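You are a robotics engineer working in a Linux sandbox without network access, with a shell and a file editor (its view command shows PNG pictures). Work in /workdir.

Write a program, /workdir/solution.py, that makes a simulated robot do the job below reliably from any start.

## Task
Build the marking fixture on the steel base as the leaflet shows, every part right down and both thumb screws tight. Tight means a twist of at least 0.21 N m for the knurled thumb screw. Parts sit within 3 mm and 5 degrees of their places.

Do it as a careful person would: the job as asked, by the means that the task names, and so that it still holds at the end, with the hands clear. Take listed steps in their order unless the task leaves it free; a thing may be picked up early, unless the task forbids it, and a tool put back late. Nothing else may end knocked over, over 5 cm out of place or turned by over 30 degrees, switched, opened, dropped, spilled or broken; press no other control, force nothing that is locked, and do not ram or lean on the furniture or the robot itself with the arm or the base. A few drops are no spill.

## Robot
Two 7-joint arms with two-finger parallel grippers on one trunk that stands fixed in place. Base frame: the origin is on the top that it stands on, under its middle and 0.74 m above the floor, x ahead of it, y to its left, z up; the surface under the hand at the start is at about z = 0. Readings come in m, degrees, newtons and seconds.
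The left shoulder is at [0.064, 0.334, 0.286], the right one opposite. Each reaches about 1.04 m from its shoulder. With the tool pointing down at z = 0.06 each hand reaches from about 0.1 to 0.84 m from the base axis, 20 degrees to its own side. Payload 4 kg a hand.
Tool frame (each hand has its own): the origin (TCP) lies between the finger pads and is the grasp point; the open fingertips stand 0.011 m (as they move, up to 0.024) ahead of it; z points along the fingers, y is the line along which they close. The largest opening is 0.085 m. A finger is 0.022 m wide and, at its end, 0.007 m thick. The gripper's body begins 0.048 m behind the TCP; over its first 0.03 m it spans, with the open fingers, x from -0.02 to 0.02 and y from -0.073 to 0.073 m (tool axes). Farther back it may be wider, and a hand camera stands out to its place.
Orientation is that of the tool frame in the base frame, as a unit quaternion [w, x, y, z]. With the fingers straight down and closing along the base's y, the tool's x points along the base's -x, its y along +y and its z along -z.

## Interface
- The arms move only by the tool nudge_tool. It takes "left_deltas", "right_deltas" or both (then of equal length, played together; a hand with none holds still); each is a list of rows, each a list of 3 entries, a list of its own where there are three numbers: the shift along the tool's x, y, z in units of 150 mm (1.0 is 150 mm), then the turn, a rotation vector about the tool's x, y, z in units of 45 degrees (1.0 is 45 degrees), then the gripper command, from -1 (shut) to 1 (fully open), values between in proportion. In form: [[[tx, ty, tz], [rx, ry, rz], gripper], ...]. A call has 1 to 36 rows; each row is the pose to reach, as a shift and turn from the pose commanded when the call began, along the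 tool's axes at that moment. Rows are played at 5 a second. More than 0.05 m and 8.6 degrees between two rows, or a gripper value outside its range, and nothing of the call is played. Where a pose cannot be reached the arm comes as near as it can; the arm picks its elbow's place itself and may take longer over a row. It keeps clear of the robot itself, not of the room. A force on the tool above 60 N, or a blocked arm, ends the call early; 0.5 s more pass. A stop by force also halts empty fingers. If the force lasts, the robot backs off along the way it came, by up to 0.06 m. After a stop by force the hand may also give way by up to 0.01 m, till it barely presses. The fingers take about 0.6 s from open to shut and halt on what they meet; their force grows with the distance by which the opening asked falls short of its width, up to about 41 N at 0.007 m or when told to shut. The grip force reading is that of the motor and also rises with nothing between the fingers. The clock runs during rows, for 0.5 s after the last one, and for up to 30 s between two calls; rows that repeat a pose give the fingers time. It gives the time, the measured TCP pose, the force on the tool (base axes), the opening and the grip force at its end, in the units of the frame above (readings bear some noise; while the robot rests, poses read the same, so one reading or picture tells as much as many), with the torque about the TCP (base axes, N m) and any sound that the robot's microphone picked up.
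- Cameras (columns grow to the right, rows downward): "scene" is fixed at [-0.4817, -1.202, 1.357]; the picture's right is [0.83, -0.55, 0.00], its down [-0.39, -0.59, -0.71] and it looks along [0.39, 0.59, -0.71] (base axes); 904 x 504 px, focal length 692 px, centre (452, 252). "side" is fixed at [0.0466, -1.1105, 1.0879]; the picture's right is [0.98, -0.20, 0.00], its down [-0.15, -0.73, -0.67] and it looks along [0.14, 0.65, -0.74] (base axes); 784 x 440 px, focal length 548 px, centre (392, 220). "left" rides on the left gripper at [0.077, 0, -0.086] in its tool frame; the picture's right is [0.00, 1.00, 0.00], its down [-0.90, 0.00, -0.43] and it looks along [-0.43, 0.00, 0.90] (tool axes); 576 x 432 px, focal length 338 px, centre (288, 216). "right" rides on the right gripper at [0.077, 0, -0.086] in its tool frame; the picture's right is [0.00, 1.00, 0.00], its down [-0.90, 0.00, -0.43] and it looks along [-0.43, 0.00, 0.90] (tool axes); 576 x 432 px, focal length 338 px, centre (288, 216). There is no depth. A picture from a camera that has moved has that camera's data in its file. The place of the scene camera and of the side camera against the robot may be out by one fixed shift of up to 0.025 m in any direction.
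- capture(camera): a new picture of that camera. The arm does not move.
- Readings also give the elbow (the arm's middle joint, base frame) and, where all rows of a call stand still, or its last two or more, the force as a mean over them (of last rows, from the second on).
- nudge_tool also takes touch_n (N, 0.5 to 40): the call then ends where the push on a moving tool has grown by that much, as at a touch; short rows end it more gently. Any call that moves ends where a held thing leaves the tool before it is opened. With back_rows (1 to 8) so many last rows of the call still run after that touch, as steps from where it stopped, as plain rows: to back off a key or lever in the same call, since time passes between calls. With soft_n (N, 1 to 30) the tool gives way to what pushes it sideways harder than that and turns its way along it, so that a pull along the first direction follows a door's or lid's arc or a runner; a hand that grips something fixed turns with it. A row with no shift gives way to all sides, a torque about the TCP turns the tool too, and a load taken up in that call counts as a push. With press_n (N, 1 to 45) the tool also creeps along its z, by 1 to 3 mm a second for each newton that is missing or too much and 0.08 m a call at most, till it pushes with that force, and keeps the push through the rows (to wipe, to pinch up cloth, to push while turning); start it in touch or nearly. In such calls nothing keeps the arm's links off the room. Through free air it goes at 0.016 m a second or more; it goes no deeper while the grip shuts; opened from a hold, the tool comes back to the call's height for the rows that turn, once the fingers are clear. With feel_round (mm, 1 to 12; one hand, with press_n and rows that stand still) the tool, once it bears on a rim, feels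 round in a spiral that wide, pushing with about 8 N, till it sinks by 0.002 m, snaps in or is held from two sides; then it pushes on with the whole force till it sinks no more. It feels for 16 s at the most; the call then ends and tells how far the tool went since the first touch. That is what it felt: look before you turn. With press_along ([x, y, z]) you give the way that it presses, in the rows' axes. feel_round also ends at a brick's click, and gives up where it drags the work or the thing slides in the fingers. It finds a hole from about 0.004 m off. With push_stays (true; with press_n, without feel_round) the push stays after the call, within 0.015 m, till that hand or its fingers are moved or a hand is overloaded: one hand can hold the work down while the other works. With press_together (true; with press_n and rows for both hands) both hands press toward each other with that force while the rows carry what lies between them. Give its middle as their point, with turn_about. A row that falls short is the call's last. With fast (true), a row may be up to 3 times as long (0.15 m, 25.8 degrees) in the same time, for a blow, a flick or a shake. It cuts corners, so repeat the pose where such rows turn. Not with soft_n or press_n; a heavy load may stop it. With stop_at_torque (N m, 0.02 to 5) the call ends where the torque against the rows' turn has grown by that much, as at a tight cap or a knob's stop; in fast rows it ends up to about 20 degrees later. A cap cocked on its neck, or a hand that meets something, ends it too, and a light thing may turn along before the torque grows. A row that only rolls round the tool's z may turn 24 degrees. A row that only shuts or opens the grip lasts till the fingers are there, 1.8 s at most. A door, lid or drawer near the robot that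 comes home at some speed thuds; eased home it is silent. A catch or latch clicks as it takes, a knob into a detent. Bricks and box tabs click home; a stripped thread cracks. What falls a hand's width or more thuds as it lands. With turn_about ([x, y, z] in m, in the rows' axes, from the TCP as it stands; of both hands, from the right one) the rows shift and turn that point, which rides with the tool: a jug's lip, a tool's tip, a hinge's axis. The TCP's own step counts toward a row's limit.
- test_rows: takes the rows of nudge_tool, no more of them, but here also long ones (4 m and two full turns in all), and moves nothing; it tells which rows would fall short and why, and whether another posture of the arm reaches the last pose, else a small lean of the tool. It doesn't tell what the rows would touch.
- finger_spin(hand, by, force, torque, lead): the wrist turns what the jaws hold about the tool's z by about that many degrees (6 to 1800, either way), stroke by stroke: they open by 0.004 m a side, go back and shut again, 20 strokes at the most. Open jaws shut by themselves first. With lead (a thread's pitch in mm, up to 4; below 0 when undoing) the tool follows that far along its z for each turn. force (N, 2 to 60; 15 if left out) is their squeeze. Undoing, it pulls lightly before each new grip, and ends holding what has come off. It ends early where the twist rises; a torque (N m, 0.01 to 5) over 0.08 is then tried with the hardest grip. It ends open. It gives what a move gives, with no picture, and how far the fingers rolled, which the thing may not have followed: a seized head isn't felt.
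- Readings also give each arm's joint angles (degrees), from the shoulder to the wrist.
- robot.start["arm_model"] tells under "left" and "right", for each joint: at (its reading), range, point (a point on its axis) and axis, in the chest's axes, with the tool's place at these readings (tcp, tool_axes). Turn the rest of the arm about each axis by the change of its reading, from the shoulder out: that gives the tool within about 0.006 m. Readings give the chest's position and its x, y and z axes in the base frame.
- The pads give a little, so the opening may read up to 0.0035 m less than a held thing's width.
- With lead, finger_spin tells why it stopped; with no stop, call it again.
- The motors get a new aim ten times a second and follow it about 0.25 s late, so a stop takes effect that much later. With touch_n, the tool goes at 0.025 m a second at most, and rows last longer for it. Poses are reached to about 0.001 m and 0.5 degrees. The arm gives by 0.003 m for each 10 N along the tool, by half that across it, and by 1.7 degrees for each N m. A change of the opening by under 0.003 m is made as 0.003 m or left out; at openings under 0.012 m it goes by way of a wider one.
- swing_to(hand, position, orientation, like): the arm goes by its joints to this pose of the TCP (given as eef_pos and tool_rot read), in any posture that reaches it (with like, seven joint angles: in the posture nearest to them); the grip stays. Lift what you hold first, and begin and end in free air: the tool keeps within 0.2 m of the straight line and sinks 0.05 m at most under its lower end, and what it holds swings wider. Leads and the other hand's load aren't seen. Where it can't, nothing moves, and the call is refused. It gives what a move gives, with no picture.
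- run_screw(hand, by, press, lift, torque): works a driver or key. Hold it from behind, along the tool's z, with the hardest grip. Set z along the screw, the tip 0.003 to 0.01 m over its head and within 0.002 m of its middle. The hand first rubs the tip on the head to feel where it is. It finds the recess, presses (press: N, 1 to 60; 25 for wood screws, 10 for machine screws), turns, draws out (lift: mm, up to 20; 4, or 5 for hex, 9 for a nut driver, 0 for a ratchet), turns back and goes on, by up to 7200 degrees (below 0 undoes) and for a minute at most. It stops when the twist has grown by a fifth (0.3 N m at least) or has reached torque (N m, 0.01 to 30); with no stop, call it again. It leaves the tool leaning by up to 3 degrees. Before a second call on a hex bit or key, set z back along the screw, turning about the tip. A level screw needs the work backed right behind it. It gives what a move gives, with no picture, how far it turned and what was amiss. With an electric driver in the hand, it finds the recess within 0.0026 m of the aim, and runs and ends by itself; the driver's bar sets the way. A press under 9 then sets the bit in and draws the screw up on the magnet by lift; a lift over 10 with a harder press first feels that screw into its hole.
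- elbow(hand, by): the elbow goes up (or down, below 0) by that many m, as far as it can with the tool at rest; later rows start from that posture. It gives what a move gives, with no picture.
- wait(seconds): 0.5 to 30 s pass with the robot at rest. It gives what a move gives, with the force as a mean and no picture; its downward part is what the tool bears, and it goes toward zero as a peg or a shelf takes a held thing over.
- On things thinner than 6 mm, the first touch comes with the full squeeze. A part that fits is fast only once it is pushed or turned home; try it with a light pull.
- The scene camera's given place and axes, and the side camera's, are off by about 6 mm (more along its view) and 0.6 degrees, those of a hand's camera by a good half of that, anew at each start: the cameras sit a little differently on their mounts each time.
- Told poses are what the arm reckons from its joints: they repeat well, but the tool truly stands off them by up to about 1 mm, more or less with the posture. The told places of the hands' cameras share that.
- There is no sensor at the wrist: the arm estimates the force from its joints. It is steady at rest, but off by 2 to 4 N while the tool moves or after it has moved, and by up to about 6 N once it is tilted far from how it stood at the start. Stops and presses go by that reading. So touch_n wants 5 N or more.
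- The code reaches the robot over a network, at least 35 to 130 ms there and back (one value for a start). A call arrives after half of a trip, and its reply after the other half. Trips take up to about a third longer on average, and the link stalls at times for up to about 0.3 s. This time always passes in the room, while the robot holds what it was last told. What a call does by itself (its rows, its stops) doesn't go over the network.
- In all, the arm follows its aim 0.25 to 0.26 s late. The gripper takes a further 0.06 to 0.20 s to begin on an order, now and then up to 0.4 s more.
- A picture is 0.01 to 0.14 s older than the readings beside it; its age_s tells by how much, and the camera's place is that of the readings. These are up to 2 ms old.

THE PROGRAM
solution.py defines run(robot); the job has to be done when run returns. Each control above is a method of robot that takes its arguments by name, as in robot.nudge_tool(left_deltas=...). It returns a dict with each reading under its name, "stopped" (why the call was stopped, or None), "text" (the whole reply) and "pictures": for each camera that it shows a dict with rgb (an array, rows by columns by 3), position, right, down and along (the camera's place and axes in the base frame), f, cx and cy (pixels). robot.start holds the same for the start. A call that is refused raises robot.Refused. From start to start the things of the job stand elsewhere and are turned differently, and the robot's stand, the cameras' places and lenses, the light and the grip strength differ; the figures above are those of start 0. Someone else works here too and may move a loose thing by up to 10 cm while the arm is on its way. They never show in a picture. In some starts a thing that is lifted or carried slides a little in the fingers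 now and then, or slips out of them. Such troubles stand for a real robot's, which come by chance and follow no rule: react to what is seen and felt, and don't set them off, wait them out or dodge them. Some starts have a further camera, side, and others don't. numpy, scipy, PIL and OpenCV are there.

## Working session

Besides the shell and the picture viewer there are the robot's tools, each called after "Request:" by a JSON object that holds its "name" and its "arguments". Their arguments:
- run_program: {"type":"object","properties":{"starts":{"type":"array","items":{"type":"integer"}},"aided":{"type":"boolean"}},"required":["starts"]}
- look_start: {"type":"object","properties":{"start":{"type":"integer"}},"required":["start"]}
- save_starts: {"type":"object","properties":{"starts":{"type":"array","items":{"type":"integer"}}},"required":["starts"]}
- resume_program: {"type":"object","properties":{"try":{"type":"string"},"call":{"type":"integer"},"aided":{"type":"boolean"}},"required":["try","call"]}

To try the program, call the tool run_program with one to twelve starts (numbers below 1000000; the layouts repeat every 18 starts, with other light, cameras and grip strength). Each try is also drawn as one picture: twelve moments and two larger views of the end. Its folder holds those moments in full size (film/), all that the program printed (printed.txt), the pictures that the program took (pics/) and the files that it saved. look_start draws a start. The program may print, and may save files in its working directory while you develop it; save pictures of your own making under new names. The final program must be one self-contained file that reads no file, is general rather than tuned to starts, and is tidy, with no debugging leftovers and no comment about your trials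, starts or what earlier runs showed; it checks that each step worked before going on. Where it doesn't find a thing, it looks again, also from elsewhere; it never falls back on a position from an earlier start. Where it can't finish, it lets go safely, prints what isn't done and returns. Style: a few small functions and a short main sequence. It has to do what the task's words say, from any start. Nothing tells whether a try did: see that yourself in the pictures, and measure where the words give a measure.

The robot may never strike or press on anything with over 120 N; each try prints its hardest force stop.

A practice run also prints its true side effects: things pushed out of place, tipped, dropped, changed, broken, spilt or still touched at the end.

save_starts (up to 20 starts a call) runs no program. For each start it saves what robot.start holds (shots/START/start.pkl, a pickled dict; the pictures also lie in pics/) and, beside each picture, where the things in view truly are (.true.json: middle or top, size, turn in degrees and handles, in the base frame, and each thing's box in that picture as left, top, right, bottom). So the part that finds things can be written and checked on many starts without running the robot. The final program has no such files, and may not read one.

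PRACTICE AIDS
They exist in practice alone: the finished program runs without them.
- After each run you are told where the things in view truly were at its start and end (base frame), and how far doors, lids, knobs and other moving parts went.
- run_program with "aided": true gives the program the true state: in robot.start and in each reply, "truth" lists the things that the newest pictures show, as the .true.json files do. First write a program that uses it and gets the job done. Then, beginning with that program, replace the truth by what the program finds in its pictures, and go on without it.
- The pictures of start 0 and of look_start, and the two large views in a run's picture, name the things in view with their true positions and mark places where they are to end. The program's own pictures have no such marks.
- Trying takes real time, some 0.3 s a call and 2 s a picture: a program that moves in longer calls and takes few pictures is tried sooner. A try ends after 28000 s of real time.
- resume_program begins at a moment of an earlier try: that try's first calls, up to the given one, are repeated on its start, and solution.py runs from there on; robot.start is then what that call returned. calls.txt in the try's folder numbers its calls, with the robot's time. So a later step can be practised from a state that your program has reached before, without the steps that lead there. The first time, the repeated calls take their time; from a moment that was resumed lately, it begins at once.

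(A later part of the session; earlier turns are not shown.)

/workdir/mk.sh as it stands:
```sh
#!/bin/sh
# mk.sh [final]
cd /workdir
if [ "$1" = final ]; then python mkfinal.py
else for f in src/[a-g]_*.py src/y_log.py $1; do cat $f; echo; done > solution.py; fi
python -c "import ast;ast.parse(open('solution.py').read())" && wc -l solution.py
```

View /workdir/v/t.png

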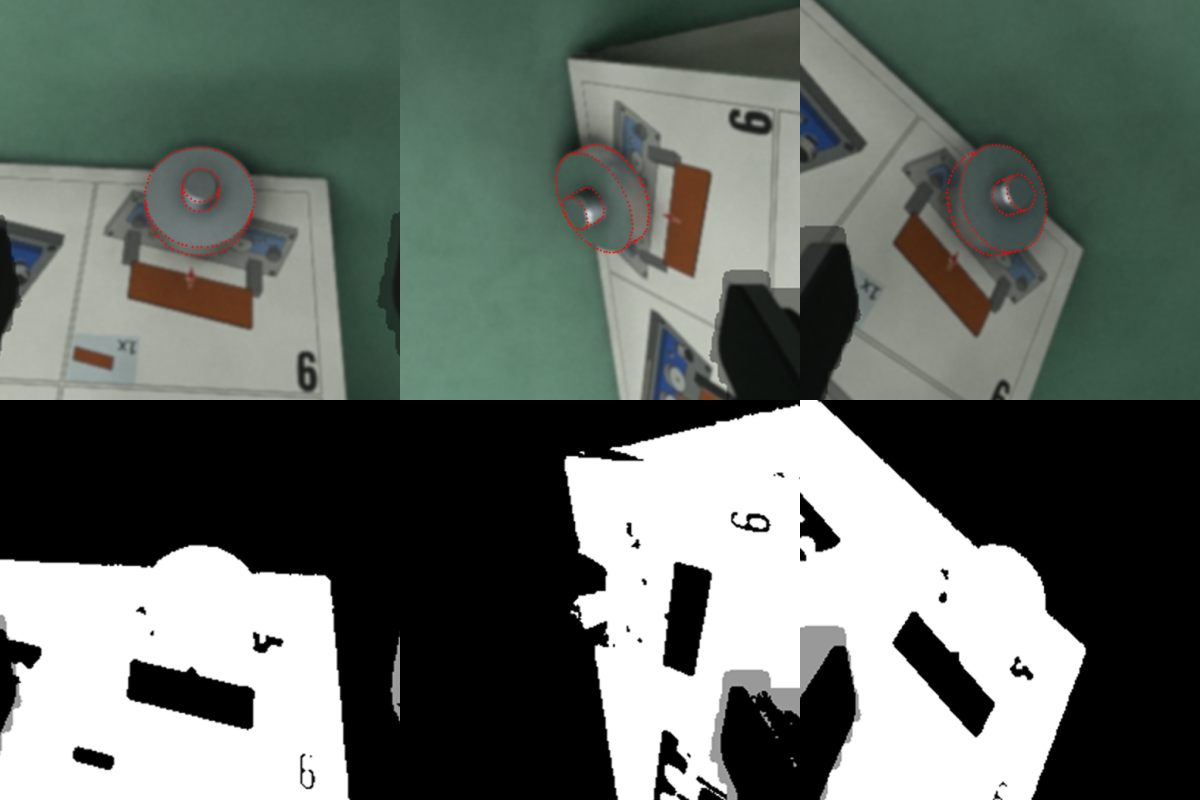

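```bash
cd /workdir && cat mkfinal.py; ./mk.sh final; python -m pyflakes solution.py 2>&1 | head; python -m pycodestyle --version 2>&1 | head -1; awk 'length>120' solution.py | wc -l; awk 'length>120 {print FILENAME":"FNR": "length": "$0}' src/[a-g]_*.py | grep -v "# DEV"
```

```text
import glob, re, ast
src = "\n\n\n".join(open(f).read().strip("\n") for f in sorted(glob.glob('/workdir/src/[a-g]_*.py'))) + "\n"
src = "".join(l for l in src.splitlines(True) if '# DEV' not in l)
src = src.replace("r = press_down(", "press_down(")
ast.parse(src)
open('/workdir/solution.py', 'w').write(src)
1613 solution.py
python3.13: No module named pyflakes
python3.13: No module named pycodestyle
56
src/a_geometry.py:21: 122: BOX_LINES = np.array([[np.roll((0, a, b), k), np.roll((1, 0, 0), k)] for k in range(3) for a in (1, -1) for b in (1, -1)])
src/b_arm.py:48: 121:         self.mount_error, self.bench_tint, self.dead_ends = np.zeros(6), np.array([-0.265, -0.16, 4.9]), np.zeros((0, 7))
src/b_arm.py:124: 123:         hand = box((-60, 102), (-78, 78), (-180, 25)) + (self.load.kind.solid.at(self.load.held) if self.load else Solid())
src/b_arm.py:128: 125:         """For rows of joint angles: the gaps of the links and of the hand to the room, and their height over the clutter."""
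src/b_arm.py:135: 127:         return np.c_[np.min([links, wrist, own], 0), ((room + ARM_FEET).distance(hand) - balls[:, 3]).min(1), lowest - CLUTTER]
src/c_things.py:75: 128: BASE_MARKS = rims(4.1, 18, SCREW_HOLES) + rims(6.2, 18, DOWEL_HOLES) + union(slab(14.4, 14.4, 18, 18, *at) for at in POST_HOLES)
src/c_things.py:85: 124: LEAFLET = Kind("leaflet", 1, STEEL, CARD + slab(193, 420, 0, 2), slab(16, 420, 0, 15, x=-88), levels=(0,), twins=HALF_TURNS,
src/c_things.py:103: 134: DOWEL = Kind("dowel", 2, STEEL, rod(4.5, 0, 30) + rod(6, 1.5, 28.5), mirrors=True, holds=sides(12, 2, 29, 0) + ends(30), resting=(0,),
src/d_vision.py:72: 135:         hidden = np.array([solid.hides(self.eye, points, grow) for points in np.split(apply(self.camera, 3 * rays.reshape(-1, 3)), 4)])
src/d_vision.py:73: 132:         return cv2.resize(hidden.reshape(pixels.shape[:2]).astype(np.uint8) * 255, (columns, rows), interpolation=cv2.INTER_NEAREST)
src/d_vision.py:79: 124:         """Leaves out all but the ground, and what is known on it; on the fixture, grey counts only within a new outline."""
src/d_vision.py:86: 134:         pixels, depths = self.project(middles[:, None, None] + np.linspace((-1, -0.9), (0.9, 1), 20)[..., None] * ways[:, None, None])
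src/d_vision.py:88: 130:         outlined = cv2.morphologyEx(cv2.morphologyEx(sharp, cv2.MORPH_OPEN, np.ones((2, 2))), cv2.MORPH_CLOSE, disc(0.04 / pixel))
src/d_vision.py:122: 127:         shares = coloured_share(kind.colour, points + places[:, None, None], points[0].mean(0) + places, views, scene).mean(-1)
src/d_vision.py:128: 140:     """The thing's edge points in view: their places, the way across each, how far off an edge shows, how strongly, and the pixel's size."""
src/d_vision.py:135: 137:     rgb, mask, free = view.sample(points[:, None] + steps[:, None] * across[:, None], view.rgb, view.masks[thing.kind.colour], view.free)
src/d_vision.py:154: 128:     slack = np.r_[np.multiply(slack[:3], MM), np.radians(slack[3:]), np.repeat([3 * MM, 0.007] if calibrate else [1e-9] * 2, 3)]
src/d_vision.py:167: 129:             step = np.linalg.solve(rows.T * weights @ rows + np.diag(slack ** -2), rows.T * weights @ offs - change / slack ** 2)
src/d_vision.py:179: 124:     return [shift(*-kind.coloured.at(frame).middle()[:2], lift - kind.solid.at(frame).lowest()) @ frame for frame in frames]
src/d_vision.py:184: 122:     xs, ys = (np.arange(at - span, at + span + stride / 2, stride) for at, span in zip(middle, np.broadcast_to(reach, 2)))
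src/d_vision.py:186: 122:     return flat + UP * np.max([height * (scene.distance(flat + (height - MM) * UP) < 0) for height in FLOORS], 0)[:, None]
src/d_vision.py:208: 124:     is_straight = length(lean) < max(2.5 * MM / length(thing.kind.solid.edges()[0] - thing.kind.solid.middle()).max(), 0.04)
src/d_vision.py:231: 124:         support = fit(thing, views, scene, (5, 5, 0.05 if rests else 3, *[0.1 if is_straight else 2] * 2, 10), reach=4 * MM)
src/d_vision.py:253: 127:     return (fit(trial, views, scene, (2, 2, 1, 1, 1, 1), reach=3 * MM) + colour_match(trial, views, scene)) / 2 if views else 0
src/d_vision.py:295: 121:     shares = [coloured_share(kind.colour, some, some[:, -1], views, scene).max(1) for some in np.array_split(points, 10)]
src/d_vision.py:309: 132:                 _, turning, place = cv2.solvePnP(face, np.roll(corners[::way], first, 0), np.eye(3), None, flags=cv2.SOLVEPNP_SQPNP)
src/d_vision.py:322: 128:         if thing.rating > 0.3 and union(other.solid() for other in kept).distance(probes(thing.kind, thing.frame)[0]).min() > 0:
src/e_bench.py:41: 128:         things = [thing.solid() for thing in self.things if thing not in but and (thing.rating >= SURE or not thing.kind.holds)]
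src/e_bench.py:102: 126:         """Doubts the things of this kind that the views do not show where they were, and looks for those that are missing."""
src/e_bench.py:113: 127:             known = [old for old in self.loose(kind) if all(length((old.middle() - new.middle())[:2]) > 0.015 for new in sure)]
src/e_bench.py:124: 124:                 self.rests.setdefault(kind, kind.rest.at(min(twins(kind, thing.frame), key=lambda frame: tilt(frame) > 90)))
src/e_bench.py:125: 122:         if any(self.rests[PLATE].distance(plate.solid().edges()[0]).min() < -4 * MM for plate in self.loose(PLATE, SURE)):
src/e_bench.py:128: 135:         known = [thing.solid() for thing in self.things if thing not in fixture and (thing.mounted or thing.kind in (LEAFLET, SHIELD))]
src/e_bench.py:138: 123:         """Forgets a thing that is thought to be there, looks at its place from near by, and gives what is really there."""
src/e_bench.py:161: 142:             parts = sorted(self.loose(kind, SURE), key=lambda part: (self.things[0].solid().distance(part.middle()) > 0.04, part.middle()[1]))
src/e_bench.py:180: 128:         views = [view for first in range(0, 24, 6) for view in self.look(arm, self.middle, 0.3, 20, 1, slice(first, first + 3))]
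src/f_grips.py:84: 124:     return np.where((gaps > 1.2 * MM) & (leans < 80), leans / 200 + (leans / 100) ** 2 + crowding(gaps, 4 * MM) / 2, np.inf)
src/f_grips.py:95: 139:         coming = [shift(z=up) @ tools[fits] @ shift(z=-back) for back, up in ((0.008, 0), (0.025, 0), (0.045, 0), (BACK, 0), (BACK, 0.03))]
src/f_grips.py:97: 126:         gaps[fits] = np.minimum(clearance(wide, np.array(coming), room).min(0), clearance(shut, np.array(going), room).min(0))
src/f_grips.py:112: 122:     link_gap, hand_gap, _ = np.min([arm.gaps(posture, room + TOP, wide[wide[:, 3] > 0.015]) for posture in postures], 0).T
src/f_grips.py:117: 121:     costs[(np.minimum(link_gap, hand_gap) < 0.012) | (slack < 3) | ~np.all([reached for _, reached in ends], 0)] = np.inf
src/f_grips.py:128: 128:     """The best way to take the part from one of these poses to one of those, if there is one that costs less than the limit."""
src/f_grips.py:155: 123:     merits = np.minimum(space, 0.12) - 0.5 * np.maximum(abs(reach - 0.42) - 0.1, 0) - 0.05 * length(places - part.middle())
src/f_grips.py:157: 124:     stances = [leanings(part.kind, [lean], 45) for lean in part.kind.resting] + [[spin @ as_it_lies for spin in SPINS[::3]]]
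src/f_grips.py:173: 121:                     aside = plan_move(bench, part, [part.frame], goals, least - more) if worst + more < least else Move()
src/f_grips.py:182: 132:     is_clear = route(move.arm, move.pick.loaded, move.place.loaded, bench.airspace(move.arm, PARKED), move.grip.balls()) is not None
src/f_grips.py:208: 125:     costs = hand_costs(grip, frames, room) + hand_costs(grip, pose(out) @ frames, room) + 30 * length(frames[:, :3, 3] - top)
src/f_grips.py:218: 129:     """Grips for a giving and a taking hand at once, the part's poses between the two, and the cost; sign is the giver's side."""
src/f_grips.py:224: 126:             yield tips_grip(kind, OPEN, across), tips_grip(kind, 4 * MM, above), meeting, 10 * abs(aside - 0.03) - beyond / 10
src/f_grips.py:227: 121:             below, above = shift(y=aside, z=7.5 * MM) @ turn(z=below), shift(y=-aside, z=2.5 * MM) @ DOWN @ turn(z=above)
src/f_grips.py:233: 124:     """For a flat part with its wrong side up: how one hand lifts it, and how the other takes it on to its seat; or None."""
src/f_grips.py:241: 123:             give, take = (access(arm, grip, meeting, np.zeros(1), room) for arm, grip in ((giver, first), (taker, second)))
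src/f_grips.py:242: 134:             ways = [way(giver, first, likenesses(part.kind, part.frame)), give, take, way(taker, second, likenesses(part.kind, seat))]
src/f_grips.py:250: 124:     """How to hold the screw for spinning: from straight above or, beside an arm's foot, leaning a little away from that."""
src/g_skills.py:112: 123:     for way, goal, put in ((move.place, bench.as_reckoned(arm, move.place.frame), put), (move.pick, part.frame, set_down)):
src/g_skills.py:242: 122:             reply = move.arm.call(bench.robot.finger_spin, hand=move.arm.side, by=1000, force=15, torque=torque, lead=1.0)
```

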